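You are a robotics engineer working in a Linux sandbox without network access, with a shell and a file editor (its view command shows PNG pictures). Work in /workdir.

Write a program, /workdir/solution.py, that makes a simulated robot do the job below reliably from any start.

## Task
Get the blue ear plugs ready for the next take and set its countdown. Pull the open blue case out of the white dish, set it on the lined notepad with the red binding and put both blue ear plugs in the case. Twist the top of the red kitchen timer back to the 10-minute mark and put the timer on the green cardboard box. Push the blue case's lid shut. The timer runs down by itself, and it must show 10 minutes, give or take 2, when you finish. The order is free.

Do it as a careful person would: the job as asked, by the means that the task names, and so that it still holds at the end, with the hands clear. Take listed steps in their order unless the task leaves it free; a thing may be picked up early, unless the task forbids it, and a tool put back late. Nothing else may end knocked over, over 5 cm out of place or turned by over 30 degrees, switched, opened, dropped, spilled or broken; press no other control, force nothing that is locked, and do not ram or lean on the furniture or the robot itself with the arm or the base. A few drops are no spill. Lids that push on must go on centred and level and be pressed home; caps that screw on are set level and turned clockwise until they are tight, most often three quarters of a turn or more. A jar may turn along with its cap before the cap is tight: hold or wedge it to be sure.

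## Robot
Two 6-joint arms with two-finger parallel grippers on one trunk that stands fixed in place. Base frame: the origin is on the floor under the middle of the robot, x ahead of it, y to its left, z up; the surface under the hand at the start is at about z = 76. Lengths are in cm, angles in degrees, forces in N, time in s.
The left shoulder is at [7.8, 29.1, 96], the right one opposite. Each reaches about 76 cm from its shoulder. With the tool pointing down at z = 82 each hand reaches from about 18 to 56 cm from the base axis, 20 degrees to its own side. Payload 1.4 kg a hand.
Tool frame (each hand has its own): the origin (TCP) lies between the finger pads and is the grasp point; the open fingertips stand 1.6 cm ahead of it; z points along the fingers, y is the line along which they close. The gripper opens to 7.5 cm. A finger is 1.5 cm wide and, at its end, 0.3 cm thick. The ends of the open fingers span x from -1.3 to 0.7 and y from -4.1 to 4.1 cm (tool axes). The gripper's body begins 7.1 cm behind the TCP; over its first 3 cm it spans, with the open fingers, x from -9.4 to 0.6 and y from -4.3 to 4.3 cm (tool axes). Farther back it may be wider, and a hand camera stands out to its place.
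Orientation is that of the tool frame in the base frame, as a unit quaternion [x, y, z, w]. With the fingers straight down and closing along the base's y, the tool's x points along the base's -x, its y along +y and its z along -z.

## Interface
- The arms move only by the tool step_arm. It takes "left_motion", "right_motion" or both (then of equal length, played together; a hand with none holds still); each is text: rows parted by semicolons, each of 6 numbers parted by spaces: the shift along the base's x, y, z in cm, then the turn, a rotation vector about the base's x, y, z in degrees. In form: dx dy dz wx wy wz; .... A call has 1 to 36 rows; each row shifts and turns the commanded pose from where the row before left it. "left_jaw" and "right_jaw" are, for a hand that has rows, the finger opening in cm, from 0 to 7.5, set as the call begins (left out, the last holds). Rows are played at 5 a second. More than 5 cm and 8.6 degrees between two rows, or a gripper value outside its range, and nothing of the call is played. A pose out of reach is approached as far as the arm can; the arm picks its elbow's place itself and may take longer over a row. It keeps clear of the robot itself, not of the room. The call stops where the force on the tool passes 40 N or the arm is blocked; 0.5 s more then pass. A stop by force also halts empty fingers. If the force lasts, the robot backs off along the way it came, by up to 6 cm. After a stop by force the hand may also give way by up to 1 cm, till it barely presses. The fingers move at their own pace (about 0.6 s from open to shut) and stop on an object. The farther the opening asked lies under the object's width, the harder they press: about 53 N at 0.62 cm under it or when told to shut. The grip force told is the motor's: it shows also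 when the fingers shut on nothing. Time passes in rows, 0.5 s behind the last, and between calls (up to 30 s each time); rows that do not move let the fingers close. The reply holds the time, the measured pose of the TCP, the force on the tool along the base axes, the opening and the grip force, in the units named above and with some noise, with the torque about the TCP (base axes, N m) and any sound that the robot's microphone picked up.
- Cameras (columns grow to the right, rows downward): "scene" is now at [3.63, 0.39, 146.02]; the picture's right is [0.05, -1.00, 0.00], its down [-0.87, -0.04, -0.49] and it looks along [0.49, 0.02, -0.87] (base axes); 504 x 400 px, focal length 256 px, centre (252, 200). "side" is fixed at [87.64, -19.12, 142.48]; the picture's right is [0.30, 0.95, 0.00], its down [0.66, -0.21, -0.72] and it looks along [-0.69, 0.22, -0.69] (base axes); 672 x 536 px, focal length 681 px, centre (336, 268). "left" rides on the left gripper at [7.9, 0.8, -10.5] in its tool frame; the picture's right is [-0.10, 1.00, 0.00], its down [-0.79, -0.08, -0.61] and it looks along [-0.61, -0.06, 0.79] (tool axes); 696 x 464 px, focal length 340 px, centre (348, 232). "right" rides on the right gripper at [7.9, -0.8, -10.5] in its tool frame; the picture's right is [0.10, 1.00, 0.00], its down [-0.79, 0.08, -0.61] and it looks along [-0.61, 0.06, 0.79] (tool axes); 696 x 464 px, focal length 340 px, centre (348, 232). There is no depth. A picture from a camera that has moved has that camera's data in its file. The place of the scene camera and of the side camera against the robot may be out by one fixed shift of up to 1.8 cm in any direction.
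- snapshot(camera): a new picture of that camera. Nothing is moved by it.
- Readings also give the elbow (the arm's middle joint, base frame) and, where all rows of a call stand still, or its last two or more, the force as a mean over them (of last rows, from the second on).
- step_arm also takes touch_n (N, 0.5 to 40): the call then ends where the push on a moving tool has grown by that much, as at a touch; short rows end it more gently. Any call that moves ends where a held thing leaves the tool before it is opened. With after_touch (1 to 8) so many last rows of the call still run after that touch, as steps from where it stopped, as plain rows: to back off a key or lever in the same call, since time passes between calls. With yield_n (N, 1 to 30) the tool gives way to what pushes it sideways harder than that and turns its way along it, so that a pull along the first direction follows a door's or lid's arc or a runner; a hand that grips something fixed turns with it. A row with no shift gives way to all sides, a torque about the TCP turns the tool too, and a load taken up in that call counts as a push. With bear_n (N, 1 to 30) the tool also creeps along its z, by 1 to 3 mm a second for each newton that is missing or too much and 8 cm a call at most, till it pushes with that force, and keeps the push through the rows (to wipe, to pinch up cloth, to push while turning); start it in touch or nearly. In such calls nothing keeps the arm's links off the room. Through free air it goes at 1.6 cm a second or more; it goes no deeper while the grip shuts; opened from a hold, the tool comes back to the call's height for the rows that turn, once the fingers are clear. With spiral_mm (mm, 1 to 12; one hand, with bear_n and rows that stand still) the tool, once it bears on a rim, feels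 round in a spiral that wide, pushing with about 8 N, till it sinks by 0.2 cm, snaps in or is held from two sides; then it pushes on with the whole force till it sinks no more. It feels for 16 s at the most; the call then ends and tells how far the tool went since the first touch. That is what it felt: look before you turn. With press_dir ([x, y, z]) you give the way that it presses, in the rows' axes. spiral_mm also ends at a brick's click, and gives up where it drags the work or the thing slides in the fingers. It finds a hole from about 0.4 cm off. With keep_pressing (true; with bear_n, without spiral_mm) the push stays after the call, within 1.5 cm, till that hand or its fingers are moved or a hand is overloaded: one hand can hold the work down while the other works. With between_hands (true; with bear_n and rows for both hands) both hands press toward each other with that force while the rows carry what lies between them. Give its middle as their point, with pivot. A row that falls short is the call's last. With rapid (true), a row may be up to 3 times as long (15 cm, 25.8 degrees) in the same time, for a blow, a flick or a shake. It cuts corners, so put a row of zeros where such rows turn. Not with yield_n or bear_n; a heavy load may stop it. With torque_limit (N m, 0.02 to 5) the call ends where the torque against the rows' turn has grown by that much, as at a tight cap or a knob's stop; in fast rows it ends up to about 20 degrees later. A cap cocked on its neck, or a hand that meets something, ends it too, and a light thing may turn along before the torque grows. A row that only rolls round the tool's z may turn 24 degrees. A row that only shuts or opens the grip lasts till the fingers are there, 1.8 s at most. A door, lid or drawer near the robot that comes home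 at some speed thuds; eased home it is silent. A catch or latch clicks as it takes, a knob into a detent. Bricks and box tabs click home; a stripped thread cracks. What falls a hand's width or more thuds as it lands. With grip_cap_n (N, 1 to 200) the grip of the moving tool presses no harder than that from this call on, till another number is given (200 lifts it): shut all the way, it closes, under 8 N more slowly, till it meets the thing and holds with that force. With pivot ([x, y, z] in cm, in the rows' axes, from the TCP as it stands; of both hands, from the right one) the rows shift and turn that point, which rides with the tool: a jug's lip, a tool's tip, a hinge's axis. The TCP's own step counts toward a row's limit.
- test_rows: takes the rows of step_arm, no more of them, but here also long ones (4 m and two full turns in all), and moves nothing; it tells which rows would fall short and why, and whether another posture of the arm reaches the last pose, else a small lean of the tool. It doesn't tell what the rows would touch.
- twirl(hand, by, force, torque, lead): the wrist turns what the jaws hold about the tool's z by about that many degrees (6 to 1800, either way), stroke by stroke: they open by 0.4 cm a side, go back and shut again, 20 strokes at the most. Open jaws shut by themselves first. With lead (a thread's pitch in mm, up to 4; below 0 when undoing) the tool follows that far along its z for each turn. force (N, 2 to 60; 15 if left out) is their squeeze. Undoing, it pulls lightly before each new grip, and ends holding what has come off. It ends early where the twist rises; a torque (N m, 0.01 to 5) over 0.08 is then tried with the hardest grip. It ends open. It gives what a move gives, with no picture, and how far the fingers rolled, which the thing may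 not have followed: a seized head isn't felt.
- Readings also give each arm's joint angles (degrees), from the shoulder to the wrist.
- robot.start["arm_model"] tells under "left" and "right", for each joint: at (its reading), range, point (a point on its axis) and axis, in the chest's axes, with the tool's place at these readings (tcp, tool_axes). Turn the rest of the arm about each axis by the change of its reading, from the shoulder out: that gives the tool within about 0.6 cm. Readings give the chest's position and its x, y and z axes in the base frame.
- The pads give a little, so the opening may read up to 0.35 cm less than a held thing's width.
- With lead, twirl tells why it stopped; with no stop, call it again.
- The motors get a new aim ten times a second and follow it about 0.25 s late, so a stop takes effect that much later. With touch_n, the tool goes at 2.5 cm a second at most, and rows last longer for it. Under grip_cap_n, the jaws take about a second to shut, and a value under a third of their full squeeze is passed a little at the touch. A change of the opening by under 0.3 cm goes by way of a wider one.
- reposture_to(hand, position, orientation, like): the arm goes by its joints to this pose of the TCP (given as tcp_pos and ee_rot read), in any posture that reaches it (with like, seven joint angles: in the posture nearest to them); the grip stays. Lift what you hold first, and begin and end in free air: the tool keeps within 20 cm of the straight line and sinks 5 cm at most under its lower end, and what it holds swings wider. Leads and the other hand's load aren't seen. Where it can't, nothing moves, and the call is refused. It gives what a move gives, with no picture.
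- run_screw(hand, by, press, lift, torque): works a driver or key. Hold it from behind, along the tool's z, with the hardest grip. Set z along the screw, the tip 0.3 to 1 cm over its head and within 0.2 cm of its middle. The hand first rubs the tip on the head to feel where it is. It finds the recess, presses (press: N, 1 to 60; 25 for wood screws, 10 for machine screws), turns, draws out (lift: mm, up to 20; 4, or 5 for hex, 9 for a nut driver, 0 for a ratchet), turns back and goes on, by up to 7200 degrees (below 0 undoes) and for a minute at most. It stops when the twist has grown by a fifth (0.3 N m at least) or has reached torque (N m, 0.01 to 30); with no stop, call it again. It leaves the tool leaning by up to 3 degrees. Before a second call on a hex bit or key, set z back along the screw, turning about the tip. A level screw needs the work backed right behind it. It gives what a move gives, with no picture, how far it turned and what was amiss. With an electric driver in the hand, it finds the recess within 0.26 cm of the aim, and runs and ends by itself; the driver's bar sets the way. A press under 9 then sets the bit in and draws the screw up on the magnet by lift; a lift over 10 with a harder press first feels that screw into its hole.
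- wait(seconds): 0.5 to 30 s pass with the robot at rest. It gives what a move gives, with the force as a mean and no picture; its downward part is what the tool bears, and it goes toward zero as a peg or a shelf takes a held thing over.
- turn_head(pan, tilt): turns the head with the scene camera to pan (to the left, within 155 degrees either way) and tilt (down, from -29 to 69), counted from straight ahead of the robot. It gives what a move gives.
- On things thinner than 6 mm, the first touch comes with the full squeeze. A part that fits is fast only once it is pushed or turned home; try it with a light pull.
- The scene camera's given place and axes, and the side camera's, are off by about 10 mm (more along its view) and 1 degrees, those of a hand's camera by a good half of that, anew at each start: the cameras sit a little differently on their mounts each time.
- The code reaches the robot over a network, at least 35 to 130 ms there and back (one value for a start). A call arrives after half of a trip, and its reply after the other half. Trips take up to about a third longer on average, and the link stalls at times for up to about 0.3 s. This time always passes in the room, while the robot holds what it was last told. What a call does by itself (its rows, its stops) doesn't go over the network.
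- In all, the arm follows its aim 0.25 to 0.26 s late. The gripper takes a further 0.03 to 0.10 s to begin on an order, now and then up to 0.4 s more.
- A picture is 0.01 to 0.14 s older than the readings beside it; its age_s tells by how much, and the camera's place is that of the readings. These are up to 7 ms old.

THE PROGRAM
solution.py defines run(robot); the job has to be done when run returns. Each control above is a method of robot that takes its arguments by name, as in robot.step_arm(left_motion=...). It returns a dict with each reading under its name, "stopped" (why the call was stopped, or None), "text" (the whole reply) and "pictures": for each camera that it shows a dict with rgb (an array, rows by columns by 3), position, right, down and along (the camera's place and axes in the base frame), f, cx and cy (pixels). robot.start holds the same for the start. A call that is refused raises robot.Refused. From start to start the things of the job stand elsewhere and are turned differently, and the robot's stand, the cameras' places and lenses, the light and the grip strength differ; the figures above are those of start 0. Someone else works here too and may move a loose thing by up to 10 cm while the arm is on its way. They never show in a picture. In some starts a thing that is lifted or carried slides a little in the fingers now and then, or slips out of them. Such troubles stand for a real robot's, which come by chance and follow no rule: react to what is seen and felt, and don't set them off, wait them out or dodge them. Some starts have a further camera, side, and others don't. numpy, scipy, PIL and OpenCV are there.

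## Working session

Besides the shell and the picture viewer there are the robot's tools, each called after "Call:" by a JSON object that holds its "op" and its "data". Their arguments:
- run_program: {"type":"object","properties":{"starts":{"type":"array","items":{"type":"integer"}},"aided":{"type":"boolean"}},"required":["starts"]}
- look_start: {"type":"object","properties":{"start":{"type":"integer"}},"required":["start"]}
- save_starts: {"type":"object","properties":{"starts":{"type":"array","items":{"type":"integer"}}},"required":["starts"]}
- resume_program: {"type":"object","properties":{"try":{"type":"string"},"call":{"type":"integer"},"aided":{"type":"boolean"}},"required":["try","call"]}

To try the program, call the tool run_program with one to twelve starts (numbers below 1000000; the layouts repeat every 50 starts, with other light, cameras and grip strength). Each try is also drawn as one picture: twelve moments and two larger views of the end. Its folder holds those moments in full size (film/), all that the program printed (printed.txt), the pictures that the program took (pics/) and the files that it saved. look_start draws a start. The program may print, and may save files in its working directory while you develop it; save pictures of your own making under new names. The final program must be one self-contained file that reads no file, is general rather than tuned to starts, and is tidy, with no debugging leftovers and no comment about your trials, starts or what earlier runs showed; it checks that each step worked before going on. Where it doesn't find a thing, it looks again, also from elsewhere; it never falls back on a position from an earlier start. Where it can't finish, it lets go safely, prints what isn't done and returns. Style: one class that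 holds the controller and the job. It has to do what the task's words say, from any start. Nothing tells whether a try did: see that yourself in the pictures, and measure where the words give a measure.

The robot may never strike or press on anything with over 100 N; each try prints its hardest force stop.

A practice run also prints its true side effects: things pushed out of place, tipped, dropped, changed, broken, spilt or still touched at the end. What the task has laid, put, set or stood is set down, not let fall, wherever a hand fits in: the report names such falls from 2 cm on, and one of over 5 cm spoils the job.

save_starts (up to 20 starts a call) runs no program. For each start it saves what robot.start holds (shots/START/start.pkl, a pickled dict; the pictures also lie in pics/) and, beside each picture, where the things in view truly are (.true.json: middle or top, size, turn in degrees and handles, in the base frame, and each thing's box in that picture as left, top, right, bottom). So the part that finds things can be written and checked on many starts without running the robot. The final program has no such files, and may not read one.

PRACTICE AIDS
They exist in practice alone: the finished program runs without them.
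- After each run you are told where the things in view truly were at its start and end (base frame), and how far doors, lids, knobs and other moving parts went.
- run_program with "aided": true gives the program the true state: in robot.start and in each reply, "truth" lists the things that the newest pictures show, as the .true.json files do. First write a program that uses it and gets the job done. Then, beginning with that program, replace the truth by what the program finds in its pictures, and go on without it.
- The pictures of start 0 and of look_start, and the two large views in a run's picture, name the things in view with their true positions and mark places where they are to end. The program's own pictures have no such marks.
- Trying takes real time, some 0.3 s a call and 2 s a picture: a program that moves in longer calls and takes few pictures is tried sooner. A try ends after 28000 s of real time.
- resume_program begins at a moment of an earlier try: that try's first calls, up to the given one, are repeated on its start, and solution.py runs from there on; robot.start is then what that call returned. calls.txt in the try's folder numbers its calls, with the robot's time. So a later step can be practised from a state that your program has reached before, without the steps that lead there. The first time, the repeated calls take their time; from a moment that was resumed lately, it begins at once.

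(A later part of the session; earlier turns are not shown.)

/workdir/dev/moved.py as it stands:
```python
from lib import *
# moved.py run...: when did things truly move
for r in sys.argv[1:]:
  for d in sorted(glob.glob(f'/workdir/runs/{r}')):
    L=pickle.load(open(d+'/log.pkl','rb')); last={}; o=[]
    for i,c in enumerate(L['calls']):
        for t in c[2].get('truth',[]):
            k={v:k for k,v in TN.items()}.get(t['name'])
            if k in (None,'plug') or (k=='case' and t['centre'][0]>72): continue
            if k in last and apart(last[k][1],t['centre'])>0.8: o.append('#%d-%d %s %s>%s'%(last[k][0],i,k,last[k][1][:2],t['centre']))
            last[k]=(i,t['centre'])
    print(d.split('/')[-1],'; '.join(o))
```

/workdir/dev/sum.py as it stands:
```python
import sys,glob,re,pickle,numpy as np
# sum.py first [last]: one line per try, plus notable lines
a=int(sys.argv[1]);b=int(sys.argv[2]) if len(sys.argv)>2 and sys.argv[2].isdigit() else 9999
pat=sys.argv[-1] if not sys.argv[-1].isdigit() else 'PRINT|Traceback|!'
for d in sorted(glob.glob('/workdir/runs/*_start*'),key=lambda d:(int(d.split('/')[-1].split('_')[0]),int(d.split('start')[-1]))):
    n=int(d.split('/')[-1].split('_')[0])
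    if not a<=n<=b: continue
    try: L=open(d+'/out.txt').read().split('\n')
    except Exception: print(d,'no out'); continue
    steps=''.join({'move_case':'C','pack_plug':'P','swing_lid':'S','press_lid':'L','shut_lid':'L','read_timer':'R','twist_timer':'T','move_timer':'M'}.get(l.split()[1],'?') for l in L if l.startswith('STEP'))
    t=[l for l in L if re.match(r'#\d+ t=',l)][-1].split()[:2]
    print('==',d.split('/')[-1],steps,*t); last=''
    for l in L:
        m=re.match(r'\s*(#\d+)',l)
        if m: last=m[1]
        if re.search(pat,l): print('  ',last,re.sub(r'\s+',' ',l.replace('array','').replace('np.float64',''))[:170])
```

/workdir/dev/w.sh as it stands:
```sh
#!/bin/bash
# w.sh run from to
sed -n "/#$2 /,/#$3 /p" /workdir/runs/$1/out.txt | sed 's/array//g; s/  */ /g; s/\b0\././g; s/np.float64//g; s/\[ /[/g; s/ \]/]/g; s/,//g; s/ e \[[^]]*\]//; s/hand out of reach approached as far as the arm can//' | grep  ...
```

Call:
{"op": "run_program", "data": {"starts": [22,23,24,25,27,29,30,31,33,34,35,36], "aided": true}}

```text
start 22: the program ran to its end; ended at 212 s after 169 calls; force stops 0; side effects: none; picture: runs/021_start22/film.png
truly, at the start (base frame, cm): ear plug case middle [50.0, 14.0, 77.6], turned -90.0 degrees; test log pad middle [36.3, 6.3, 76.3], turned 179.0 degrees; two-flange ear plug middle [35.0, 26.0, 76.6], turned 130.0 degrees; two-flange ear plug middle [22.1, 15.2, 76.6], turned 173.0 degrees; dial middle [36.0, -10.0, 80.8], turned to 104.2 degrees (shut 0.0, open 355.0); kitchen timer middle [36.0, -10.0, 77.7], turned -90.0 degrees; large ear plug box middle [51.3, -14.4, 77.3], turned -167.0 degrees; ear plug case lid middle [46.7, 14.0, 80.1], turned to 120.0 degrees (shut 0.0, open 170.0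); drying dish middle [50.0, 14.0, 77.2], turned -90.0 degrees; table tripod middle [50.1, -37.7, 94.2], turned -90.0 degrees; pocket camera middle [50.0, -40.1, 109.4], turned -112.0 degrees; camera swivel arm middle [50.6, -38.5, 114.3], turned to -0.0 degrees (shut -90.0, open 90.0); camera head middle [50.3, -39.5, 114.6], turned to -0.0 degrees (shut -45.0, open 45.0); mobile phone middle [45.3, -45.4, 108.4], turned -112.0 degrees; camera cable middle [61.4, -33.1, 89.2]; right mouse button middle [64.8, -20.4, 78.5], slid to -0.0 (shut 0.0, open 0.1)
truly, at the end (base frame, cm): ear plug case middle [36.3, 6.2, 77.5], turned -121.0 degrees; test log pad middle [36.3, 6.3, 76.3], turned 179.0 degrees; two-flange ear plug middle [36.6, 6.3, 77.4], turned 152.0 degrees; two-flange ear plug middle [35.8, 5.5, 77.4], turned 145.0 degrees; dial middle [51.3, -14.4, 83.4], turned to 59.6 degrees (shut 0.0, open 355.0); kitchen timer middle [51.3, -14.4, 80.3], turned -90.0 degrees; large ear plug box middle [51.3, -14.4, 77.3], turned -167.0 degrees; ear plug case lid middle [36.4, 6.1, 78.7], turned to -0.0 degrees (shut 0.0, open 170.0); mobile phone middle [45.3, -45.4, 108.4], turned -112.0 degrees; table tripod middle [50.1, -37.7, 94.2], turned -90.0 degrees; pocket camera middle [50.0, -40.1, 109.4], turned -112.0 degrees; camera head middle [50.3, -39.5, 114.6], turned to -0.0 degrees (shut -45.0, open 45.0); camera swivel arm middle [50.6, -38.5, 114.3], turned to -0.0 degrees (shut -90.0, open 90.0); demonstration ear block middle [46.5, 68.4, 78.1], turned -90.0 degrees; camera cable middle [61.4, -33.1, 89.2]; laptop lid middle [70.4, -44.8, 96.6], turned to 113.5 degrees (shut 0.0, open 135.0)
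truly, parts that move: dial turns from 0 (shut) to 355 (open) degrees: 104.2 at the start, 59.6 to 104.2 on the way, 59.6 at the end; ear plug case lid turns from 0 (shut) to 170 (open) degrees: 120 at the start, -0 to 120.2 on the way, -0 at the end; camera swivel arm turns from -90 (shut) to 90 (open) degrees: -0 at the start, -0 to -0 on the way, -0 at the end; camera head turns from -45 (shut) to 45 (open) degrees: -0 at the start, -0 to -0 on the way, -0 at the end; right mouse button slides from 0 (shut) to 1 (open) mm: -0 at the start, -0 to -0 on the way, -0 at the end; laptop lid turns from 0 (shut) to 135 (open) degrees: 113.5 at the start, 113.5 to 113.5 on the way, 113.5 at the end; ear plug case lid turns from 0 (shut) to 170 (open) degrees: 120 at the start, 120 to 120 on the way, 120 at the end; ear plug case lid turns from 0 (shut) to 170 (open) degrees: 26 at the start, 26 to 26 on the way, 26 at the end
Setback: the right hand did not get there: it fell short
Done; the timer shows 10.0 minutes.

start 23: the program ran to its end; ended at 191 s after 154 calls; force stops 0; side effects: none; picture: runs/021_start23/film.png
truly, at the start (base frame, cm): ear plug case middle [55.0, 14.0, 77.6], turned -90.0 degrees; test log pad middle [40.6, 6.6, 76.3], turned -93.0 degrees; two-flange ear plug middle [33.0, 22.0, 76.6], turned -98.0 degrees; two-flange ear plug middle [23.8, 9.3, 76.6], turned 103.0 degrees; dial middle [41.0, -10.0, 80.8], turned to 104.2 degrees (shut 0.0, open 355.0); kitchen timer middle [41.0, -10.0, 77.7], turned -90.0 degrees; large ear plug box middle [54.4, -7.8, 77.3], turned -69.0 degrees; ear plug case lid middle [51.7, 14.0, 80.1], turned to 120.0 degrees (shut 0.0, open 170.0); drying dish middle [55.0,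 14.0, 77.2], turned -90.0 degrees
truly, at the end (base frame, cm): ear plug case middle [40.2, 6.3, 77.5], turned -112.0 degrees; test log pad middle [40.6, 6.6, 76.3], turned -93.0 degrees; two-flange ear plug middle [40.4, 7.1, 77.4], turned -12.0 degrees; two-flange ear plug middle [39.9, 5.6, 77.4], turned 152.0 degrees; dial middle [54.3, -8.1, 83.4], turned to 59.7 degrees (shut 0.0, open 355.0); kitchen timer middle [54.3, -8.1, 80.3], turned -80.0 degrees; large ear plug box middle [54.4, -7.8, 77.3], turned -69.0 degrees; ear plug case lid middle [40.3, 6.3, 78.7], turned to -0.0 degrees (shut 0.0, open 170.0); mobile phone middle [50.3, -45.5, 108.4], turned -112.0 degrees; table tripod middle [55.1, -37.8, 94.2], turned -90.0 degrees; pocket camera middle [55.0, -40.1, 109.4], turned -112.0 degrees; camera head middle [55.3, -39.6, 114.6], turned to -0.0 degrees (shut -45.0, open 45.0); camera swivel arm middle [55.6, -38.5, 114.3], turned to -0.0 degrees (shut -90.0, open 90.0); demonstration ear block middle [51.5, 68.4, 78.1], turned -90.0 degrees; camera cable middle [66.4, -33.1, 89.2]
truly, parts that move: dial turns from 0 (shut) to 355 (open) degrees: 104.2 at the start, 59.7 to 104.2 on the way, 59.7 at the end; ear plug case lid turns from 0 (shut) to 170 (open) degrees: 120 at the start, -0 to 120.2 on the way, -0 at the end; right mouse button slides from 0 (shut) to 1 (open) mm: -0 at the start, -0 to -0 on the way, -0 at the end; laptop power button slides from 0 (shut) to 1 (open) mm: -0 at the start, -0 to -0 on the way, -0 at the end; mouse wheel turns from 0 (shut) to 360 (open) degrees: -0 at the start, -0 to -0 on the way, -0 at the end; left mouse button slides from 0 (shut) to 1 (open) mm: -0 at the start, -0 to -0 on the way, -0 at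 the end; camera head turns from -45 (shut) to 45 (open) degrees: -0 at the start, -0 to -0 on the way, -0 at the end; camera swivel arm turns from -90 (shut) to 90 (open) degrees: -0 at the start, -0 to -0 on the way, -0 at the end
Done; the timer shows 10.0 minutes.

start 24: the program ran to its end; ended at 185 s after 154 calls; force stops 0; side effects: none; picture: runs/021_start24/film.png
truly, at the start (base frame, cm): ear plug case middle [55.0, 14.0, 77.6], turned -90.0 degrees; test log pad middle [40.1, 15.8, 76.3], turned 157.0 degrees; two-flange ear plug middle [25.1, 22.1, 76.6], turned 154.0 degrees; two-flange ear plug middle [43.8, 4.0, 76.6], turned 43.0 degrees; dial middle [41.0, -10.0, 80.8], turned to 104.1 degrees (shut 0.0, open 355.0); kitchen timer middle [41.0, -10.0, 77.7], turned -90.0 degrees; large ear plug box middle [60.3, -6.3, 77.3], turned -27.0 degrees; ear plug case lid middle [51.7, 14.0, 80.1], turned to 120.0 degrees (shut 0.0, open 170.0); demonstration ear block middle [51.5, 68.4, 78.1], turned -90.0 degrees; drying dish middle [55.0, 14.0, 77.2], turned -90.0 degrees; table tripod middle [55.1, -37.8, 94.2], turned -90.0 degrees
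truly, at the end (base frame, cm): ear plug case middle [40.1, 16.3, 77.5], turned -114.0 degrees; test log pad middle [40.1, 15.8, 76.3], turned 157.0 degrees; two-flange ear plug middle [39.8, 15.6, 77.4], turned 161.0 degrees; two-flange ear plug middle [40.5, 16.8, 77.4], turned -26.0 degrees; dial middle [60.3, -6.6, 83.4], turned to 59.9 degrees (shut 0.0, open 355.0); kitchen timer middle [60.3, -6.6, 80.3], turned -80.0 degrees; large ear plug box middle [60.3, -6.3, 77.3], turned -27.0 degrees; ear plug case lid middle [40.2, 16.3, 78.7], turned to -0.0 degrees (shut 0.0, open 170.0); mobile phone middle [50.3, -45.5, 108.4], turned -112.0 degrees; table tripod middle [55.1, -37.8, 94.2], turned -90.0 degrees; pocket camera middle [55.0, -40.1, 109.4], turned -112.0 degrees; camera head middle [55.3, -39.6, 114.6], turned to -0.0 degrees (shut -45.0, open 45.0); camera swivel arm middle [55.6, -38.5, 114.3], turned to -0.0 degrees (shut -90.0, open 90.0); demonstration ear block middle [51.5, 68.4, 78.1], turned -90.0 degrees
truly, parts that move: dial turns from 0 (shut) to 355 (open) degrees: 104.1 at the start, 59.9 to 104.1 on the way, 59.9 at the end; ear plug case lid turns from 0 (shut) to 170 (open) degrees: 120 at the start, -0 to 120.3 on the way, -0 at the end; camera swivel arm turns from -90 (shut) to 90 (open) degrees: -0 at the start, -0 to -0 on the way, -0 at the end; camera head turns from -45 (shut) to 45 (open) degrees: -0 at the start, -0 to -0 on the way, -0 at the end; right mouse button slides from 0 (shut) to 1 (open) mm: -0 at the start, -0 to -0 on the way, -0 at the end; ear plug case lid turns from 0 (shut) to 170 (open) degrees: 120 at the start, 120 to 120 on the way, 120 at the end; ear plug case lid turns from 0 (shut) to 170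 (open) degrees: 26 at the start, 26 to 26 on the way, 26 at the end; ear plug case lid turns from 0 (shut) to 170 (open) degrees: 120 at the start, 120 to 120 on the way, 120 at the end
Done; the timer shows 10.0 minutes.

start 25: the program ran to its end; ended at 211 s after 162 calls; force stops 0; side effects: none; picture: runs/021_start25/film.png
truly, at the start (base frame, cm): ear plug case middle [50.0, 9.0, 77.6], turned -90.0 degrees; test log pad middle [35.1, 4.5, 76.3], turned -7.0 degrees; two-flange ear plug middle [21.8, 7.4, 76.6], turned -17.0 degrees; two-flange ear plug middle [25.5, 4.2, 76.6], turned 6.0 degrees; dial middle [36.0, -15.0, 80.8], turned to 104.2 degrees (shut 0.0, open 355.0); kitchen timer middle [36.0, -15.0, 77.7], turned -90.0 degrees; large ear plug box middle [56.2, -10.2, 77.3], turned 95.0 degrees; ear plug case lid middle [46.7, 9.0, 80.1], turned to 120.0 degrees (shut 0.0, open 170.0); drying dish middle [50.0, 9.0, 77.2], turned -90.0 degrees; table tripod middle [50.1, -42.8, 94.2], turned -90.0 degrees
truly, at the end (base frame, cm): ear plug case middle [37.5, 1.8, 77.5], turned -138.0 degrees; test log pad middle [35.1, 4.5, 76.3], turned -7.0 degrees; two-flange ear plug middle [37.7, 2.0, 77.4], turned -43.0 degrees; two-flange ear plug middle [36.9, 1.2, 77.4], turned -44.0 degrees; dial middle [55.8, -10.5, 83.4], turned to 54.9 degrees (shut 0.0, open 355.0); kitchen timer middle [55.8, -10.5, 80.3], turned -80.0 degrees; large ear plug box middle [56.2, -10.2, 77.3], turned 95.0 degrees; ear plug case lid middle [37.5, 1.8, 78.7], turned to -0.0 degrees (shut 0.0, open 170.0); mobile phone middle [45.3, -50.5, 108.4], turned -112.0 degrees; table tripod middle [50.1, -42.8, 94.2], turned -90.0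 degrees; pocket camera middle [50.0, -45.1, 109.4], turned -112.0 degrees; camera head middle [50.3, -44.6, 114.6], turned to -0.0 degrees (shut -45.0, open 45.0); camera swivel arm middle [50.6, -43.5, 114.3], turned to -0.0 degrees (shut -90.0, open 90.0); demonstration ear block middle [46.5, 63.4, 78.1], turned -90.0 degrees; camera cable middle [61.4, -38.1, 89.2]; laptop lid middle [70.3, -49.8, 96.6], turned to 113.5 degrees (shut 0.0, open 135.0)
truly, parts that move: dial turns from 0 (shut) to 355 (open) degrees: 104.2 at the start, 54.9 to 104.2 on the way, 54.9 at the end; ear plug case lid turns from 0 (shut) to 170 (open) degrees: 120 at the start, -0 to 121.9 on the way, -0 at the end; right mouse button slides from 0 (shut) to 1 (open) mm: -0 at the start, -0 to -0 on the way, -0 at the end; mouse wheel turns from 0 (shut) to 360 (open) degrees: -0 at the start, -0 to -0 on the way, -0 at the end; left mouse button slides from 0 (shut) to 1 (open) mm: -0 at the start, -0 to -0 on the way, -0 at the end; laptop lid turns from 0 (shut) to 135 (open) degrees: 113.5 at the start, 113.5 to 113.5 on the way, 113.5 at the end; camera head turns from -45 (shut) to 45 (open) degrees: -0 at the start, -0 to -0 on the way, -0 at the end; camera swivel arm turns from -90 (shut) to 90 (open) degrees: -0 at the start, -0 to -0 on the way, -0 at the end
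Setback: the case is no longer where it was
Done; the timer shows 9.2 minutes.

start 27: the program ran to its end; ended at 199 s after 162 calls; force stops 0; side effects: none; picture: runs/021_start27/film.png
truly, at the start (base frame, cm): ear plug case middle [60.0, 14.0, 77.6], turned -90.0 degrees; test log pad middle [44.7, 11.2, 76.3], turned -173.0 degrees; two-flange ear plug middle [28.3, 10.4, 76.5], turned -125.0 degrees; two-flange ear plug middle [26.1, 1.9, 76.6], turned -69.0 degrees; dial middle [46.0, -10.0, 80.8], turned to 104.1 degrees (shut 0.0, open 355.0); kitchen timer middle [46.0, -10.0, 77.7], turned -90.0 degrees; large ear plug box middle [57.2, -23.7, 77.3], turned -101.0 degrees; ear plug case lid middle [56.7, 14.0, 80.1], turned to 120.0 degrees (shut 0.0, open 170.0); drying dish middle [60.0, 14.0, 77.2], turned -90.0 degrees
truly, at the end (base frame, cm): ear plug case middle [44.5, 11.3, 77.5], turned -120.0 degrees; test log pad middle [44.7, 11.2, 76.3], turned -173.0 degrees; two-flange ear plug middle [45.3, 11.7, 77.4], turned -58.0 degrees; two-flange ear plug middle [44.0, 11.1, 77.4], turned -45.0 degrees; dial middle [57.2, -23.9, 83.4], turned to 59.3 degrees (shut 0.0, open 355.0); kitchen timer middle [57.2, -23.9, 80.3], turned -90.0 degrees; large ear plug box middle [57.2, -23.7, 77.3], turned -101.0 degrees; ear plug case lid middle [44.6, 11.3, 78.7], turned to -0.0 degrees (shut 0.0, open 170.0); mobile phone middle [55.3, -45.4, 108.4], turned -112.0 degrees; table tripod middle [60.1, -37.7, 94.2], turned -90.0 degrees; pocket camera middle [60.0, -40.1, 109.4], turned -112.0 degrees; camera head middle [60.3, -39.5, 114.6], turned to -0.0 degrees (shut -45.0, open 45.0); camera swivel arm middle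 [60.6, -38.5, 114.3], turned to -0.0 degrees (shut -90.0, open 90.0); demonstration ear block middle [56.5, 68.4, 78.1], turned -90.0 degrees
truly, parts that move: dial turns from 0 (shut) to 355 (open) degrees: 104.1 at the start, 59.3 to 104.1 on the way, 59.3 at the end; ear plug case lid turns from 0 (shut) to 170 (open) degrees: 120 at the start, -0 to 120.4 on the way, -0 at the end; camera head turns from -45 (shut) to 45 (open) degrees: -0 at the start, -0 to -0 on the way, -0 at the end; right mouse button slides from 0 (shut) to 1 (open) mm: -0 at the start, -0 to -0 on the way, -0 at the end; camera swivel arm turns from -90 (shut) to 90 (open) degrees: -0 at the start, -0 to -0 on the way, -0 at the end; ear plug case lid turns from 0 (shut) to 170 (open) degrees: 120 at the start, 120 to 120 on the way, 120 at the end; ear plug case lid turns from 0 (shut) to 170 (open) degrees: 26 at the start, 26 to 26 on the way, 26 at the end; ear plug case lid turns from 0 (shut) to 170 (open) degrees: 120 at the start, 120 to 120 on the way, 120 at the end
Done; the timer shows 9.9 minutes.

start 29: the program ran to its end; ended at 218 s after 159 calls; force stops 0; side effects: none; picture: runs/021_start29/film.png
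truly, at the start (base frame, cm): ear plug case middle [60.0, 4.0, 77.6], turned -90.0 degrees; test log pad middle [46.0, 4.0, 76.3], turned 0.0 degrees; two-flange ear plug middle [36.8, 10.4, 76.6], turned -74.0 degrees; two-flange ear plug middle [40.2, -6.1, 76.6], turned -62.0 degrees; dial middle [46.0, -20.0, 80.8], turned to 104.2 degrees (shut 0.0, open 355.0); kitchen timer middle [46.0, -20.0, 77.7], turned -90.0 degrees; large ear plug box middle [52.9, -32.3, 77.3], turned 60.0 degrees; ear plug case lid middle [56.7, 4.0, 80.1], turned to 120.0 degrees (shut 0.0, open 170.0); drying dish middle [60.0, 4.0, 77.2], turned -90.0 degrees
truly, at the end (base frame, cm): ear plug case middle [43.4, 6.2, 77.5], turned -122.0 degrees; test log pad middle [46.0, 4.0, 76.3], turned 0.0 degrees; two-flange ear plug middle [43.0, 5.8, 77.4], turned 146.0 degrees; two-flange ear plug middle [43.6, 6.8, 77.4], turned 153.0 degrees; dial middle [52.7, -32.5, 83.4], turned to 59.6 degrees (shut 0.0, open 355.0); kitchen timer middle [52.7, -32.5, 80.3], turned -100.0 degrees; large ear plug box middle [52.9, -32.3, 77.3], turned 60.0 degrees; ear plug case lid middle [43.5, 6.2, 78.7], turned to -0.0 degrees (shut 0.0, open 170.0); mobile phone middle [55.3, -55.5, 108.4], turned -112.0 degrees; table tripod middle [60.1, -47.8, 94.2], turned -90.0 degrees; pocket camera middle [60.0, -50.1, 109.4], turned -112.0 degrees; camera head middle [60.3, -49.6, 114.6], turned to -0.0 degrees (shut -45.0, open 45.0); camera swivel arm middle [60.6, -48.5, 114.3], turned to -0.0 degrees (shut -90.0, open 90.0); demonstration ear block middle [56.5, 58.4, 78.1], turned -90.0 degrees
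truly, parts that move: dial turns from 0 (shut) to 355 (open) degrees: 104.2 at the start, 59.6 to 104.2 on the way, 59.6 at the end; ear plug case lid turns from 0 (shut) to 170 (open) degrees: 120 at the start, -0 to 120.1 on the way, -0 at the end; camera swivel arm turns from -90 (shut) to 90 (open) degrees: -0 at the start, -0 to -0 on the way, -0 at the end; camera head turns from -45 (shut) to 45 (open) degrees: -0 at the start, -0 to -0 on the way, -0 at the end; ear plug case lid turns from 0 (shut) to 170 (open) degrees: 120 at the start, 120 to 120 on the way, 120 at the end; ear plug case lid turns from 0 (shut) to 170 (open) degrees: 26 at the start, 26 to 26 on the way, 26 at the end; right mouse button slides from 0 (shut) to 1 (open) mm: -0 at the start, -0 to -0 on the way, -0 at the end; ear plug case lid turns from 0 (shut) to 170 (open) degrees: 120 at the start, 120 to 120 on the way, 120 at the end
Done; the timer shows 10.0 minutes.

start 30: the program ran to its end; ended at 192 s after 151 calls; force stops 0; side effects: none; picture: runs/021_start30/film.png
truly, at the start (base frame, cm): ear plug case middle [55.0, 4.0, 77.6], turned -90.0 degrees; test log pad middle [40.7, 2.7, 76.3], turned 0.0 degrees; two-flange ear plug middle [36.3, 16.2, 76.5], turned -129.0 degrees; two-flange ear plug middle [24.6, -2.1, 76.6], turned -18.0 degrees; dial middle [41.0, -20.0, 80.8], turned to 104.2 degrees (shut 0.0, open 355.0); kitchen timer middle [41.0, -20.0, 77.7], turned -90.0 degrees; large ear plug box middle [50.7, -26.2, 77.3], turned -26.0 degrees; ear plug case lid middle [51.7, 4.0, 80.1], turned to 120.0 degrees (shut 0.0, open 170.0); drying dish middle [55.0, 4.0, 77.2], turned -90.0 degrees
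truly, at the end (base frame, cm): ear plug case middle [39.4, 2.6, 77.5], turned -126.0 degrees; test log pad middle [40.7, 2.7, 76.3], turned 0.0 degrees; two-flange ear plug middle [39.9, 2.9, 77.4], turned 143.0 degrees; two-flange ear plug middle [38.8, 2.1, 77.4], turned -39.0 degrees; dial middle [50.7, -26.2, 83.4], turned to 60.0 degrees (shut 0.0, open 355.0); kitchen timer middle [50.7, -26.2, 80.3], turned -99.0 degrees; large ear plug box middle [50.7, -26.2, 77.3], turned -25.0 degrees; ear plug case lid middle [39.4, 2.5, 78.7], turned to -0.0 degrees (shut 0.0, open 170.0); mobile phone middle [50.3, -55.4, 108.4], turned -112.0 degrees; table tripod middle [55.1, -47.7, 94.2], turned -90.0 degrees; pocket camera middle [55.0, -50.1, 109.4], turned -112.0 degrees; camera head middle [55.3, -49.5, 114.6], turned to -0.0 degrees (shut -45.0, open 45.0); camera swivel arm middle [55.6, -48.5, 114.3], turned to -0.0 degrees (shut -90.0, open 90.0); demonstration ear block middle [51.5, 58.4, 78.1], turned -90.0 degrees; camera cable middle [66.4, -43.1, 89.2]
truly, parts that move: dial turns from 0 (shut) to 355 (open) degrees: 104.2 at the start, 60 to 104.2 on the way, 60 at the end; ear plug case lid turns from 0 (shut) to 170 (open) degrees: 120 at the start, -0 to 120.1 on the way, -0 at the end; camera swivel arm turns from -90 (shut) to 90 (open) degrees: -0 at the start, -0 to -0 on the way, -0 at the end; right mouse button slides from 0 (shut) to 1 (open) mm: -0 at the start, -0 to -0 on the way, -0 at the end; camera head turns from -45 (shut) to 45 (open) degrees: -0 at the start, -0 to -0 on the way, -0 at the end; mouse wheel turns from 0 (shut) to 360 (open) degrees: -0 at the start, -0 to -0 on the way, -0 at the end; ear plug case lid turns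 from 0 (shut) to 170 (open) degrees: 120 at the start, 120 to 120 on the way, 120 at the end; ear plug case lid turns from 0 (shut) to 170 (open) degrees: 26 at the start, 26 to 26 on the way, 26 at the end
Done; the timer shows 10.1 minutes.

start 31: the program ran to its end; ended at 212 s after 166 calls; force stops 0; side effects: none; picture: runs/021_start31/film.png
truly, at the start (base frame, cm): ear plug case middle [60.0, 9.0, 77.6], turned -90.0 degrees; test log pad middle [44.8, 3.0, 76.3], turned -180.0 degrees; two-flange ear plug middle [25.1, 1.3, 76.5], turned -111.0 degrees; two-flange ear plug middle [40.7, -7.3, 76.6], turned -155.0 degrees; dial middle [46.0, -15.0, 80.8], turned to 104.3 degrees (shut 0.0, open 355.0); kitchen timer middle [46.0, -15.0, 77.7], turned -90.0 degrees; large ear plug box middle [49.7, -27.9, 77.3], turned 86.0 degrees; ear plug case lid middle [56.7, 9.0, 80.1], turned to 120.0 degrees (shut 0.0, open 170.0); drying dish middle [60.0, 9.0, 77.2], turned -90.0 degrees; table tripod middle [60.1, -42.8, 94.2], turned -90.0 degrees; pocket camera middle [60.0, -45.1, 109.4], turned -112.0 degrees; camera swivel arm middle [60.6, -43.5, 114.3], turned to -0.0 degrees (shut -90.0, open 90.0); mobile phone middle [55.3, -50.5, 108.4], turned -112.0 degrees; camera head middle [60.3, -44.6, 114.6], turned to -0.0 degrees (shut -45.0, open 45.0)
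truly, at the end (base frame, cm): ear plug case middle [42.8, 5.9, 77.5], turned -124.0 degrees; test log pad middle [44.8, 2.9, 76.3], turned -180.0 degrees; two-flange ear plug middle [42.5, 5.1, 77.4], turned -30.0 degrees; two-flange ear plug middle [42.7, 6.3, 77.4], turned -43.0 degrees; dial middle [49.6, -28.2, 83.4], turned to 54.9 degrees (shut 0.0, open 355.0); kitchen timer middle [49.6, -28.2, 80.3], turned -99.0 degrees; large ear plug box middle [49.7, -27.9, 77.3], turned 86.0 degrees; ear plug case lid middle [42.9, 5.8, 78.7], turned to -0.0 degrees (shut 0.0, open 170.0); mobile phone middle [55.3, -50.5, 108.4], turned -112.0 degrees; table tripod middle [60.1, -42.8, 94.2], turned -90.0 degrees; pocket camera middle [60.0, -45.1, 109.4], turned -112.0 degrees; camera head middle [60.3, -44.6, 114.6], turned to -0.0 degrees (shut -45.0, open 45.0); camera swivel arm middle [60.6, -43.5, 114.3], turned to -0.0 degrees (shut -90.0, open 90.0); demonstration ear block middle [56.5, 63.4, 78.1], turned -90.0 degrees
truly, parts that move: dial turns from 0 (shut) to 355 (open) degrees: 104.3 at the start, 54.9 to 104.3 on the way, 54.9 at the end; ear plug case lid turns from 0 (shut) to 170 (open) degrees: 120 at the start, -0 to 121.2 on the way, -0 at the end; camera swivel arm turns from -90 (shut) to 90 (open) degrees: -0 at the start, -0 to -0 on the way, -0 at the end; camera head turns from -45 (shut) to 45 (open) degrees: -0 at the start, -0 to -0 on the way, -0 at the end; ear plug case lid turns from 0 (shut) to 170 (open) degrees: 120 at the start, 120 to 120 on the way, 120 at the end; ear plug case lid turns from 0 (shut) to 170 (open) degrees: 26 at the start, 26 to 26 on the way, 26 at the end; right mouse button slides from 0 (shut) to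 1 (open) mm: -0 at the start, -0 to -0 on the way, -0 at the end; ear plug case lid turns from 0 (shut) to 170 (open) degrees: 120 at the start, 120 to 120 on the way, 120 at the end
Done; the timer shows 9.2 minutes.

start 33: the program ran to its end; ended at 221 s after 159 calls; force stops 0; side effects: none; picture: runs/021_start33/film.png
truly, at the start (base frame, cm): ear plug case middle [55.0, 4.0, 77.6], turned -90.0 degrees; test log pad middle [40.0, 3.2, 76.3], turned 25.0 degrees; two-flange ear plug middle [29.6, -0.1, 76.6], turned -51.0 degrees; two-flange ear plug middle [29.7, -14.2, 76.6], turned -104.0 degrees; dial middle [41.0, -20.0, 80.8], turned to 104.2 degrees (shut 0.0, open 355.0); kitchen timer middle [41.0, -20.0, 77.7], turned -90.0 degrees; large ear plug box middle [61.7, -15.7, 77.3], turned 68.0 degrees; ear plug case lid middle [51.7, 4.0, 80.1], turned to 120.0 degrees (shut 0.0, open 170.0); drying dish middle [55.0, 4.0, 77.2], turned -90.0 degrees; table tripod middle [55.1, -47.7, 94.2], turned -90.0 degrees; pocket camera middle [55.0, -50.1, 109.4], turned -112.0 degrees; camera swivel arm middle [55.6, -48.5, 114.3], turned to -0.0 degrees (shut -90.0, open 90.0); camera record button middle [56.7, -50.0, 107.6], slid to -0.0 (shut 0.0, open 0.1); camera head middle [55.3, -49.5, 114.6], turned to -0.0 degrees (shut -45.0, open 45.0); camera power button middle [56.2, -51.3, 107.6], slid to -0.0 (shut 0.0, open 0.1)
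truly, at the end (base frame, cm): ear plug case middle [40.9, 3.5, 77.5], turned -120.0 degrees; test log pad middle [40.0, 3.2, 76.3], turned 25.0 degrees; two-flange ear plug middle [40.9, 3.9, 77.4], turned 142.0 degrees; two-flange ear plug middle [40.2, 2.9, 77.4], turned 134.0 degrees; dial middle [61.6, -15.7, 83.4], turned to 57.3 degrees (shut 0.0, open 355.0); kitchen timer middle [61.6, -15.7, 80.3], turned -89.0 degrees; large ear plug box middle [61.8, -15.7, 77.3], turned 68.0 degrees; ear plug case lid middle [40.9, 3.4, 78.7], turned to -0.0 degrees (shut 0.0, open 170.0); mobile phone middle [50.3, -55.4, 108.4], turned -112.0 degrees; table tripod middle [55.1, -47.7, 94.2], turned -90.0 degrees; pocket camera middle [55.0, -50.1, 109.4], turned -112.0 degrees; camera power button middle [56.2, -51.3, 107.6], slid to -0.0 (shut 0.0, open 0.1); camera record button middle [56.7, -50.0, 107.6], slid to -0.0 (shut 0.0, open 0.1); camera head middle [55.3, -49.5, 114.6], turned to -0.0 degrees (shut -45.0, open 45.0); small camera plug middle [57.7, -51.2, 105.9], turned -112.0 degrees; camera swivel arm middle [55.6, -48.5, 114.3], turned to -0.0 degrees (shut -90.0, open 90.0)
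truly, parts that move: dial turns from 0 (shut) to 355 (open) degrees: 104.2 at the start, 57.3 to 104.2 on the way, 57.3 at the end; ear plug case lid turns from 0 (shut) to 170 (open) degrees: 120 at the start, -0 to 120.3 on the way, -0 at the end; camera swivel arm turns from -90 (shut) to 90 (open) degrees: -0 at the start, -0 to -0 on the way, -0 at the end; camera record button slides from 0 (shut) to 1 (open) mm: -0 at the start, -0 to -0 on the way, -0 at the end; camera head turns from -45 (shut) to 45 (open) degrees: -0 at the start, -0 to -0 on the way, -0 at the end; camera power button slides from 0 (shut) to 1 (open) mm: -0 at the start, -0 to -0 on the way, -0 at the end; right mouse button slides from 0 (shut) to 1 (open) mm: -0 at the start, -0 to -0 on the way, -0 at the end; mouse wheel turns from 0 (shut) to 360 (open) degrees: -0 at the start, -0 to -0 on the way, -0 at the end
Setback: the timer is no longer where it was
Done; the timer shows 9.6 minutes.

start 34: the program ran to its end; ended at 204 s after 160 calls; force stops 0; side effects: none; picture: runs/021_start34/film.png
truly, at the start (base frame, cm): ear plug case middle [60.0, 14.0, 77.6], turned -90.0 degrees; test log pad middle [44.4, 11.8, 76.3], turned -90.0 degrees; two-flange ear plug middle [34.5, 23.1, 76.6], turned 63.0 degrees; two-flange ear plug middle [39.5, 3.6, 76.6], turned 123.0 degrees; dial middle [46.0, -10.0, 80.8], turned to 104.2 degrees (shut 0.0, open 355.0); kitchen timer middle [46.0, -10.0, 77.7], turned -90.0 degrees; large ear plug box middle [61.9, -11.2, 77.3], turned -106.0 degrees; ear plug case lid middle [56.7, 14.0, 80.1], turned to 120.0 degrees (shut 0.0, open 170.0); drying dish middle [60.0, 14.0, 77.2], turned -90.0 degrees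; table tripod middle [60.1, -37.8, 94.2], turned -90.0 degrees; pocket camera middle [60.0, -40.1, 109.4], turned -112.0 degrees; mobile phone middle [55.3, -45.5, 108.4], turned -112.0 degrees; camera swivel arm middle [60.6, -38.5, 114.3], turned to -0.0 degrees (shut -90.0, open 90.0); camera head middle [60.3, -39.6, 114.6], turned to -0.0 degrees (shut -45.0, open 45.0)
truly, at the end (base frame, cm): ear plug case middle [44.4, 12.1, 77.5], turned -111.0 degrees; test log pad middle [44.4, 11.8, 76.3], turned -90.0 degrees; two-flange ear plug middle [44.2, 11.4, 77.4], turned -25.0 degrees; two-flange ear plug middle [44.4, 12.3, 77.4], turned 154.0 degrees; dial middle [61.9, -11.1, 83.4], turned to 59.1 degrees (shut 0.0, open 355.0); kitchen timer middle [61.9, -11.1, 80.3], turned -80.0 degrees; large ear plug box middle [61.9, -11.2, 77.3], turned -106.0 degrees; ear plug case lid middle [44.5, 12.1, 78.7], turned to -0.0 degrees (shut 0.0, open 170.0); mobile phone middle [55.3, -45.5, 108.4], turned -112.0 degrees; table tripod middle [60.1, -37.8, 94.2], turned -90.0 degrees; pocket camera middle [60.0, -40.1, 109.4], turned -112.0 degrees; camera head middle [60.3, -39.6, 114.6], turned to -0.0 degrees (shut -45.0, open 45.0); camera swivel arm middle [60.6, -38.5, 114.3], turned to -0.0 degrees (shut -90.0, open 90.0); demonstration ear block middle [56.5, 68.4, 78.1], turned -90.0 degrees
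truly, parts that move: dial turns from 0 (shut) to 355 (open) degrees: 104.2 at the start, 59.1 to 104.2 on the way, 59.1 at the end; ear plug case lid turns from 0 (shut) to 170 (open) degrees: 120 at the start, -0 to 120.3 on the way, -0 at the end; camera swivel arm turns from -90 (shut) to 90 (open) degrees: -0 at the start, -0 to -0 on the way, -0 at the end; camera head turns from -45 (shut) to 45 (open) degrees: -0 at the start, -0 to -0 on the way, -0 at the end; ear plug case lid turns from 0 (shut) to 170 (open) degrees: 120 at the start, 120 to 120 on the way, 120 at the end; ear plug case lid turns from 0 (shut) to 170 (open) degrees: 26 at the start, 26 to 26 on the way, 26 at the end; right mouse button slides from 0 (shut) to 1 (open) mm: -0 at the start, -0 to -0 on the way, -0 at the end; ear plug case lid turns from 0 (shut) to 170 (open) degrees: 120 at the start, 120 to 120 on the way, 120 at the end
Done; the timer shows 9.9 minutes.

start 35: the program ran to its end; ended at 227 s after 181 calls; force stops 0; side effects: none; picture: runs/021_start35/film.png
truly, at the start (base frame, cm): ear plug case middle [60.0, 9.0, 77.6], turned -90.0 degrees; test log pad middle [43.9, 9.2, 76.3], turned -3.0 degrees; two-flange ear plug middle [37.7, 20.5, 76.6], turned 23.0 degrees; two-flange ear plug middle [30.3, -5.1, 76.6], turned 103.0 degrees; dial middle [46.0, -15.0, 80.8], turned to 104.2 degrees (shut 0.0, open 355.0); kitchen timer middle [46.0, -15.0, 77.7], turned -90.0 degrees; large ear plug box middle [59.4, -19.9, 77.3], turned 23.0 degrees; ear plug case lid middle [56.7, 9.0, 80.1], turned to 120.0 degrees (shut 0.0, open 170.0); drying dish middle [60.0, 9.0, 77.2], turned -90.0 degrees
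truly, at the end (base frame, cm): ear plug case middle [43.5, 9.6, 77.5], turned -149.0 degrees; test log pad middle [43.9, 9.2, 76.3], turned -3.0 degrees; two-flange ear plug middle [44.1, 9.9, 77.4], turned -57.0 degrees; two-flange ear plug middle [42.9, 9.3, 77.4], turned 116.0 degrees; dial middle [58.9, -20.1, 83.4], turned to 56.4 degrees (shut 0.0, open 355.0); kitchen timer middle [58.9, -20.1, 80.3], turned -60.0 degrees; large ear plug box middle [59.5, -19.9, 77.3], turned 23.0 degrees; ear plug case lid middle [43.5, 9.5, 78.7], turned to -0.0 degrees (shut 0.0, open 170.0); mobile phone middle [55.3, -50.4, 108.4], turned -112.0 degrees; table tripod middle [60.1, -42.7, 94.2], turned -90.0 degrees; pocket camera middle [60.0, -45.1, 109.4], turned -112.0 degrees; camera head middle [60.3, -44.5, 114.6], turned to -0.0 degrees (shut -45.0, open 45.0); camera swivel arm middle [60.6, -43.5, 114.3], turned to -0.0 degrees (shut -90.0, open 90.0); small camera plug middle [62.7, -46.2, 105.9], turned -112.0 degrees; demonstration ear block middle [56.5, 63.4, 78.1], turned -90.0 degrees
truly, parts that move: dial turns from 0 (shut) to 355 (open) degrees: 104.2 at the start, 56.4 to 104.2 on the way, 56.4 at the end; ear plug case lid turns from 0 (shut) to 170 (open) degrees: 120 at the start, -0 to 120.2 on the way, -0 at the end; camera swivel arm turns from -90 (shut) to 90 (open) degrees: -0 at the start, -0 to -0 on the way, -0 at the end; camera head turns from -45 (shut) to 45 (open) degrees: -0 at the start, -0 to -0 on the way, -0 at the end; ear plug case lid turns from 0 (shut) to 170 (open) degrees: 120 at the start, 120 to 120 on the way, 120 at the end; ear plug case lid turns from 0 (shut) to 170 (open) degrees: 26 at the start, 26 to 26 on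 the way, 26 at the end; ear plug case lid turns from 0 (shut) to 170 (open) degrees: 120 at the start, 120 to 120 on the way, 120 at the end; ear plug case lid turns from 0 (shut) to 170 (open) degrees: 120 at the start, 120 to 120 on the way, 120 at the end
Setback: the right hand did not get there: stopped in row 8 (right hand): the held thing left the tool; the commanded pose is now the measured one
Done; the timer shows 9.4 minutes.

start 36: the program ran to its end; ended at 197 s after 160 calls; force stops 0; side effects: none; picture: runs/021_start36/film.png
truly, at the start (base frame, cm): ear plug case middle [55.0, 14.0, 77.6], turned -90.0 degrees; test log pad middle [36.6, 15.5, 76.3], turned 93.0 degrees; two-flange ear plug middle [36.0, 2.8, 76.5], turned 49.0 degrees; two-flange ear plug middle [30.8, 4.3, 76.6], turned 174.0 degrees; dial middle [41.0, -10.0, 80.8], turned to 104.2 degrees (shut 0.0, open 355.0); kitchen timer middle [41.0, -10.0, 77.7], turned -90.0 degrees; large ear plug box middle [56.3, -11.9, 77.3], turned -135.0 degrees; ear plug case lid middle [51.7, 14.0, 80.1], turned to 120.0 degrees (shut 0.0, open 170.0); drying dish middle [55.0, 14.0, 77.2], turned -90.0 degrees; table tripod middle [55.1, -37.7, 94.2], turned -90.0 degrees
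truly, at the end (base frame, cm): ear plug case middle [36.3, 15.5, 77.5], turned -117.0 degrees; test log pad middle [36.6, 15.5, 76.3], turned 93.0 degrees; two-flange ear plug middle [36.7, 16.1, 77.4], turned 147.0 degrees; two-flange ear plug middle [36.1, 15.1, 77.4], turned 150.0 degrees; dial middle [56.0, -12.1, 83.4], turned to 55.3 degrees (shut 0.0, open 355.0); kitchen timer middle [56.0, -12.1, 80.3], turned -78.0 degrees; large ear plug box middle [56.3, -11.9, 77.3], turned -135.0 degrees; ear plug case lid middle [36.4, 15.5, 78.7], turned to -0.0 degrees (shut 0.0, open 170.0); mobile phone middle [50.3, -45.4, 108.4], turned -112.0 degrees; table tripod middle [55.1, -37.7, 94.2], turned -90.0 degrees; pocket camera middle [55.0, -40.1, 109.4], turned -112.0 degrees; camera head middle [55.3, -39.5, 114.6], turned to -0.0 degrees (shut -45.0, open 45.0); camera swivel arm middle [55.6, -38.5, 114.3], turned to -0.0 degrees (shut -90.0, open 90.0); demonstration ear block middle [51.5, 68.4, 78.1], turned -90.0 degrees; camera cable middle [66.4, -33.1, 89.2]
truly, parts that move: dial turns from 0 (shut) to 355 (open) degrees: 104.2 at the start, 55.3 to 104.2 on the way, 55.3 at the end; ear plug case lid turns from 0 (shut) to 170 (open) degrees: 120 at the start, -0 to 120.2 on the way, -0 at the end; camera swivel arm turns from -90 (shut) to 90 (open) degrees: -0 at the start, -0 to -0 on the way, -0 at the end; camera head turns from -45 (shut) to 45 (open) degrees: -0 at the start, -0 to -0 on the way, -0 at the end; right mouse button slides from 0 (shut) to 1 (open) mm: -0 at the start, -0 to -0 on the way, -0 at the end; ear plug case lid turns from 0 (shut) to 170 (open) degrees: 120 at the start, 120 to 120 on the way, 120 at the end; ear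 plug case lid turns from 0 (shut) to 170 (open) degrees: 26 at the start, 26 to 26 on the way, 26 at the end; ear plug case lid turns from 0 (shut) to 170 (open) degrees: 120 at the start, 120 to 120 on the way, 120 at the end
Done; the timer shows 9.2 minutes.
```

```bash
cd /workdir; python3 dev/sum.py 21 'Setback|Traceback'; cd dev; python3 moved.py '021_start22' '021_start25' '021_start33' '021_start35' | cut -c1-600
```

```text
== 021_start22 CPPLLLLRTM #168 t=211.4
   #86 PRINT Setback: the right hand did not get there: it fell short
== 021_start23 CPPLLLRTM #153 t=191.0
== 021_start24 CPPLLLRTM #153 t=185.4
== 021_start25 CPPPLLRTM #161 t=211.1
   #42 PRINT Setback: the case is no longer where it was
== 021_start27 CPPLLLRTM #161 t=199.1
== 021_start29 CPPLLRTM #158 t=217.9
== 021_start30 CPPLLLRTM #150 t=191.4
== 021_start31 CPPLLLRTM #165 t=212.2
== 021_start33 CPPLLLRTMM #158 t=221.3
   #131 PRINT Setback: the timer is no longer where it was
== 021_start34 CPPLLLRTM #159 t=203.9
== 021_start35 CPPLLLRTMM #180 t=227.2
   #150 PRINT Setback: the right hand did not get there: stopped in row 8 (right hand): the held thing left the tool; the commanded pose is now the measured one
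== 021_start36 CPPLLLRTM #159 t=197.1
021_start22 #20-21 case [49.7, 13.9]>[36.5, 6.4, 79.4]; #153-154 timer [35.5, -10.3]>[51.2, -14.5, 81.9]
021_start25 #20-21 case [49.6, 8.9]>[35.2, 4.9, 79.4]; #34-35 case [34.9, 4.4]>[36.0, 3.0, 78.3]; #146-147 timer [35.4, -15.3]>[55.7, -10.6, 81.6]
021_start33 #22-23 case [54.7, 4.0]>[40.2, 3.7, 79.5]; #129-130 timer [41.0, -20.1]>[33.1, -17.1, 77.7]; #143-144 timer [32.6, -17.4]>[61.2, -15.9, 81.7]
021_start35 #24-25 case [59.9, 9.0]>[44.2, 9.7, 79.8]; #148-149 timer [46.0, -15.0]>[45.2, -15.3, 78.8]; #149-150 timer [45.2, -15.3]>[48.1, -16.6, 77.7]; #165-166 timer [47.5, -16.8]>[59.1, -20.5, 82.3]
```

```bash
cd /workdir && dev/w.sh 021_start22 82 91 190; echo; dev/w.sh 021_start25 27 43 170; echo; dev/w.sh 021_start35 146 170 150
```

```text
#82 t=94.1 r [36.29 4.63 85.42] y-34 l-1 F [5.3 5.1 .3] gap 5.4 .1 
 #83 look right tim(1) dis(1) cas(1) not(-9) plugs [] .6s
 INSIDE [(.63) (.44)] [([-.15 -.35 .  .]) ([.05 .9  .  .])]
 TRUE plugs [36.1 6.6 77.4] 149.0 18 | plugs [35.4 5.8 77.4] 143.0 57 | case [35.9 6.4 77.5] -124.0 0 
STEP shut_lid
 choose swing the lid ('right' 0 45 (73.79153426095193)) 26
#84 t=99.0 r [30.02 9.6 84.37] y-34 l45 F [-.3 -3.5 1.4] gap 5.4 .0 
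 #85 look right box(5) tim(1) dis(2) cas(1) not(-21) plugs [] .7s
#86 t=100.5 r [30.01 9.61 83.97] y-34 l45 F [-2.3 -4.9 .4] gap 5.4 .2 {'right ': "row 1 (row 1: the arm would meet the robot's body; short by .6 cm and .0 degrees)"}
PRINT Setback: the right hand did not get there: it fell short
#87 t=107.9 r [25.34 -47.79 102.28] y30 l4 F [2.1 .7 1.3] gap 5.4 .1 
 #88 look scene box(-1) tim(-1) dis(-0) not(-1) plugs [] .2s
STEP shut_lid
 choose swing the lid ('left' 0 35 (46.95322676648509)) 40
#89 t=113.1 l [30.38 9.42 84.41] y-34 l34 F [-2.8 3.9 .5] gap 5.4 .1 
 #90 look left box(-0) dis(1) cas(3) not(-12) plugs [] .6s
#91 t=115.3 l [31.4 8.58 80.49] y-34 l35 F [-.7 -.4 2.1] gap 5.4 .0 

#27 t=33.6 l [33.92 5.45 84.95] y-41 l10 F [.1 -.1 -2.4] gap 5.4 .0 
 #28 look left dis(-0) cas(-0) not(-10) plugs [([25.2 4.5])] .5s
STEP pack_plug
 choose take a close look ('left' 0 0 9) 28
#29 t=35.7 l [25.04 4.67 86.67] y-53 l0 F [2.0 -2.6 -.4] gap 7.49 .0 
 #30 look left dis(1) not(-8) plugs [([25.3 4.5]) ([21.5 7.7])] .4s
 plug [25.29 4.52 75.93 8.14 -4.77]
 choose take a plug to the case ('left' 0 -8 0) 12
 berth (0 -8 0)
#31 t=39.0 l [25.59 4.69 81.95] y8 l-8 F [.6 -1.2 1.2] gap 2.59 .1 
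 #32 look left tim(1) plugs [([25.3 4.6]) ([21.4 7.7])] .3s
 plug [25.28 4.58 75.91 7.1 -8.73]
#33 t=40.7 l [25.36 4.8 79.67] y7 l-8 F [-.1 -.6 1.8] gap 2.59 .0 
 settle [-.09 .2 -.06]
 #34 look left plugs [([25.1 4.5]) ([21.4 7.7])] .4s
 plug [25.13 4.5 75.91 6.07 -4.89]
#35 t=42.4 l [25.15 4.59 77.82] y6 l-8 F [1.2 1.1 4.1] gap 2.59 .1 
 settle [-.01 .08 .08]
 TRUE plugs [21.8 7.4 76.6] -17.0 7 | plugs [25.5 4.2 76.6] 6.0 7 
#37 t=43.4 l [25.16 4.65 77.86] y6 l-8 F [-.2 1.4 .7] gap 2.59 .1 
#38 t=45.4 l [25.31 4.53 77.84] y6 l-8 F [2.1 -2.0 1.4] gap .82 11.8 
#39 t=46.6 l [25.26 4.62 80.06] y6 l-8 F [1.0 .3 -2.1] gap .82 12.1 
 middle [-.01 -. 1.38]
 choose get there (0 -4) 4
#41 t=49.0 l [35.36 5.04 84.47] y-42 l-7 F [1.9 -1.9 -.6] gap .82 12.0 
 #42 look left tim(1) dis(2) !cas(63) cas(-1) not(-10) plugs [] .5s
PRINT Setback: the case is no longer where it was
 choose get there (0 4) 4
#43 t=51.9 l [25.33 4.78 80.32] y6 l-8 F [-1.9 -.1 -.4] gap .82 12.5 

#146 t=175.3 r [44.61 -15.33 79.7] y10 l22 F [-6.0 -2.3 .3] gap 7.49 .2 
 settle [-.13 -. -.14]
#147 t=176.1 r [44.58 -15.26 79.72] y10 l22 F [-1.1 -.8 -.5] gap 7.49 .0 
#148 t=177.6 r [44.59 -15.29 79.72] y10 l22 F [.0 .7 1.4] gap 6.13 28.6 
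#149 t=178.6 r [43.92 -15.51 80.93] y10 l20 F [.2 .2 -5.8] gap 6.12 28.0 
 choose get there (2 0) 6
#150 t=181.2 r [58.09 -20.18 84.24] y10 l22 F [8.9 1.1 .8] gap 2.71 .1 stopped in row 8 (right hand): the held thing left the tool; the comma {'stoppe
PRINT Setback: the right hand did not get there: stopped in row 8 (right hand): the held thing left the tool; the commanded pose is now the measured o
#151 t=187.3 r [26.77 -48.5 103.16] y36 l7 F [4.6 -1.2 3.5] gap .0 44.6 
 #152 look scene box(-0) !tim(25) tim(-1) dis(0) not(-3) plugs [] .3s
STEP move_timer
 choose take the timer to the box ('right' 40 22) 31
#153 t=194.2 r [57.52 -21.25 88.96] y40 l23 F [-14.2 -2.5 -2.8] gap 7.5 .1 
 #154 look right box(4) tim(0) dis(2) plugs [] .3s
#155 t=196.4 r [45.83 -16.83 86.16] y10 l23 F [9.0 1.7 -1.0] gap 7.5 .1 
 #156 look right box(1) tim(0) dis(3) plugs [] .4s
#157 t=198.9 r [46.78 -16.78 80.24] y10 l22 F [-1.1 .1 2.3] gap 7.5 .1 
 settle [-.23 .08 .45]
#158 t=199.8 r [46.98 -16.7 80.28] y10 l23 F [-2.3 -1.4 1.3] gap 7.5 .0 
 settle [-.02 .16 .5]
#159 t=200.6 r [47.05 -16.72 80.15] y10 l23 F [-2.0 -.9 1.1] gap 7.5 .1 
 settle [.05 .14 .36]
#160 t=201.4 r [46.94 -16.76 80.03] y10 l23 F [.6 .1 1.5] gap 7.5 .0 
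 settle [-.06 .1 .24]
 #161 look right tim(6) plugs [] .2s
#162 t=202.7 r [46.83 -16.88 79.93] y10 l22 F [-7.0 -.8 .2] gap 7.5 .0 
 settle [-.11 .05 .15]
#163 t=203.5 r [46.84 -16.81 80.01] y10 l23 F [1.7 .2 -1.5] gap 7.5 .1 
#164 t=204.9 r [46.84 -16.81 80.01] y10 l23 F [3.5 2.0 -.2] gap 6.13 28.7 
#165 t=205.9 r [46.27 -17.01 81.44] y10 l21 F [-2.7 -1.3 -3.9] gap 6.13 28.5 
 choose get there (0 8) 9
#166 t=208.6 r [58.14 -20.89 84.66] y40 l22 F [-11.8 -1.9 -2.8] gap 6.12 28.9 
 #167 look scene box(0) dis(0) not(-0) plugs [] .3s
 #168 look right box(3) dis(1) plugs [] .2s
 green 1.0
#169 t=210.6 r [57.94 -20.65 83.19] y40 l22 F [7.2 .0 .1] gap 6.12 28.7 
#170 t=211.8 r [57.9 -20.65 82.54] y40 l22 F [4.2 .3 3.7] gap 6.12 28.7 
```

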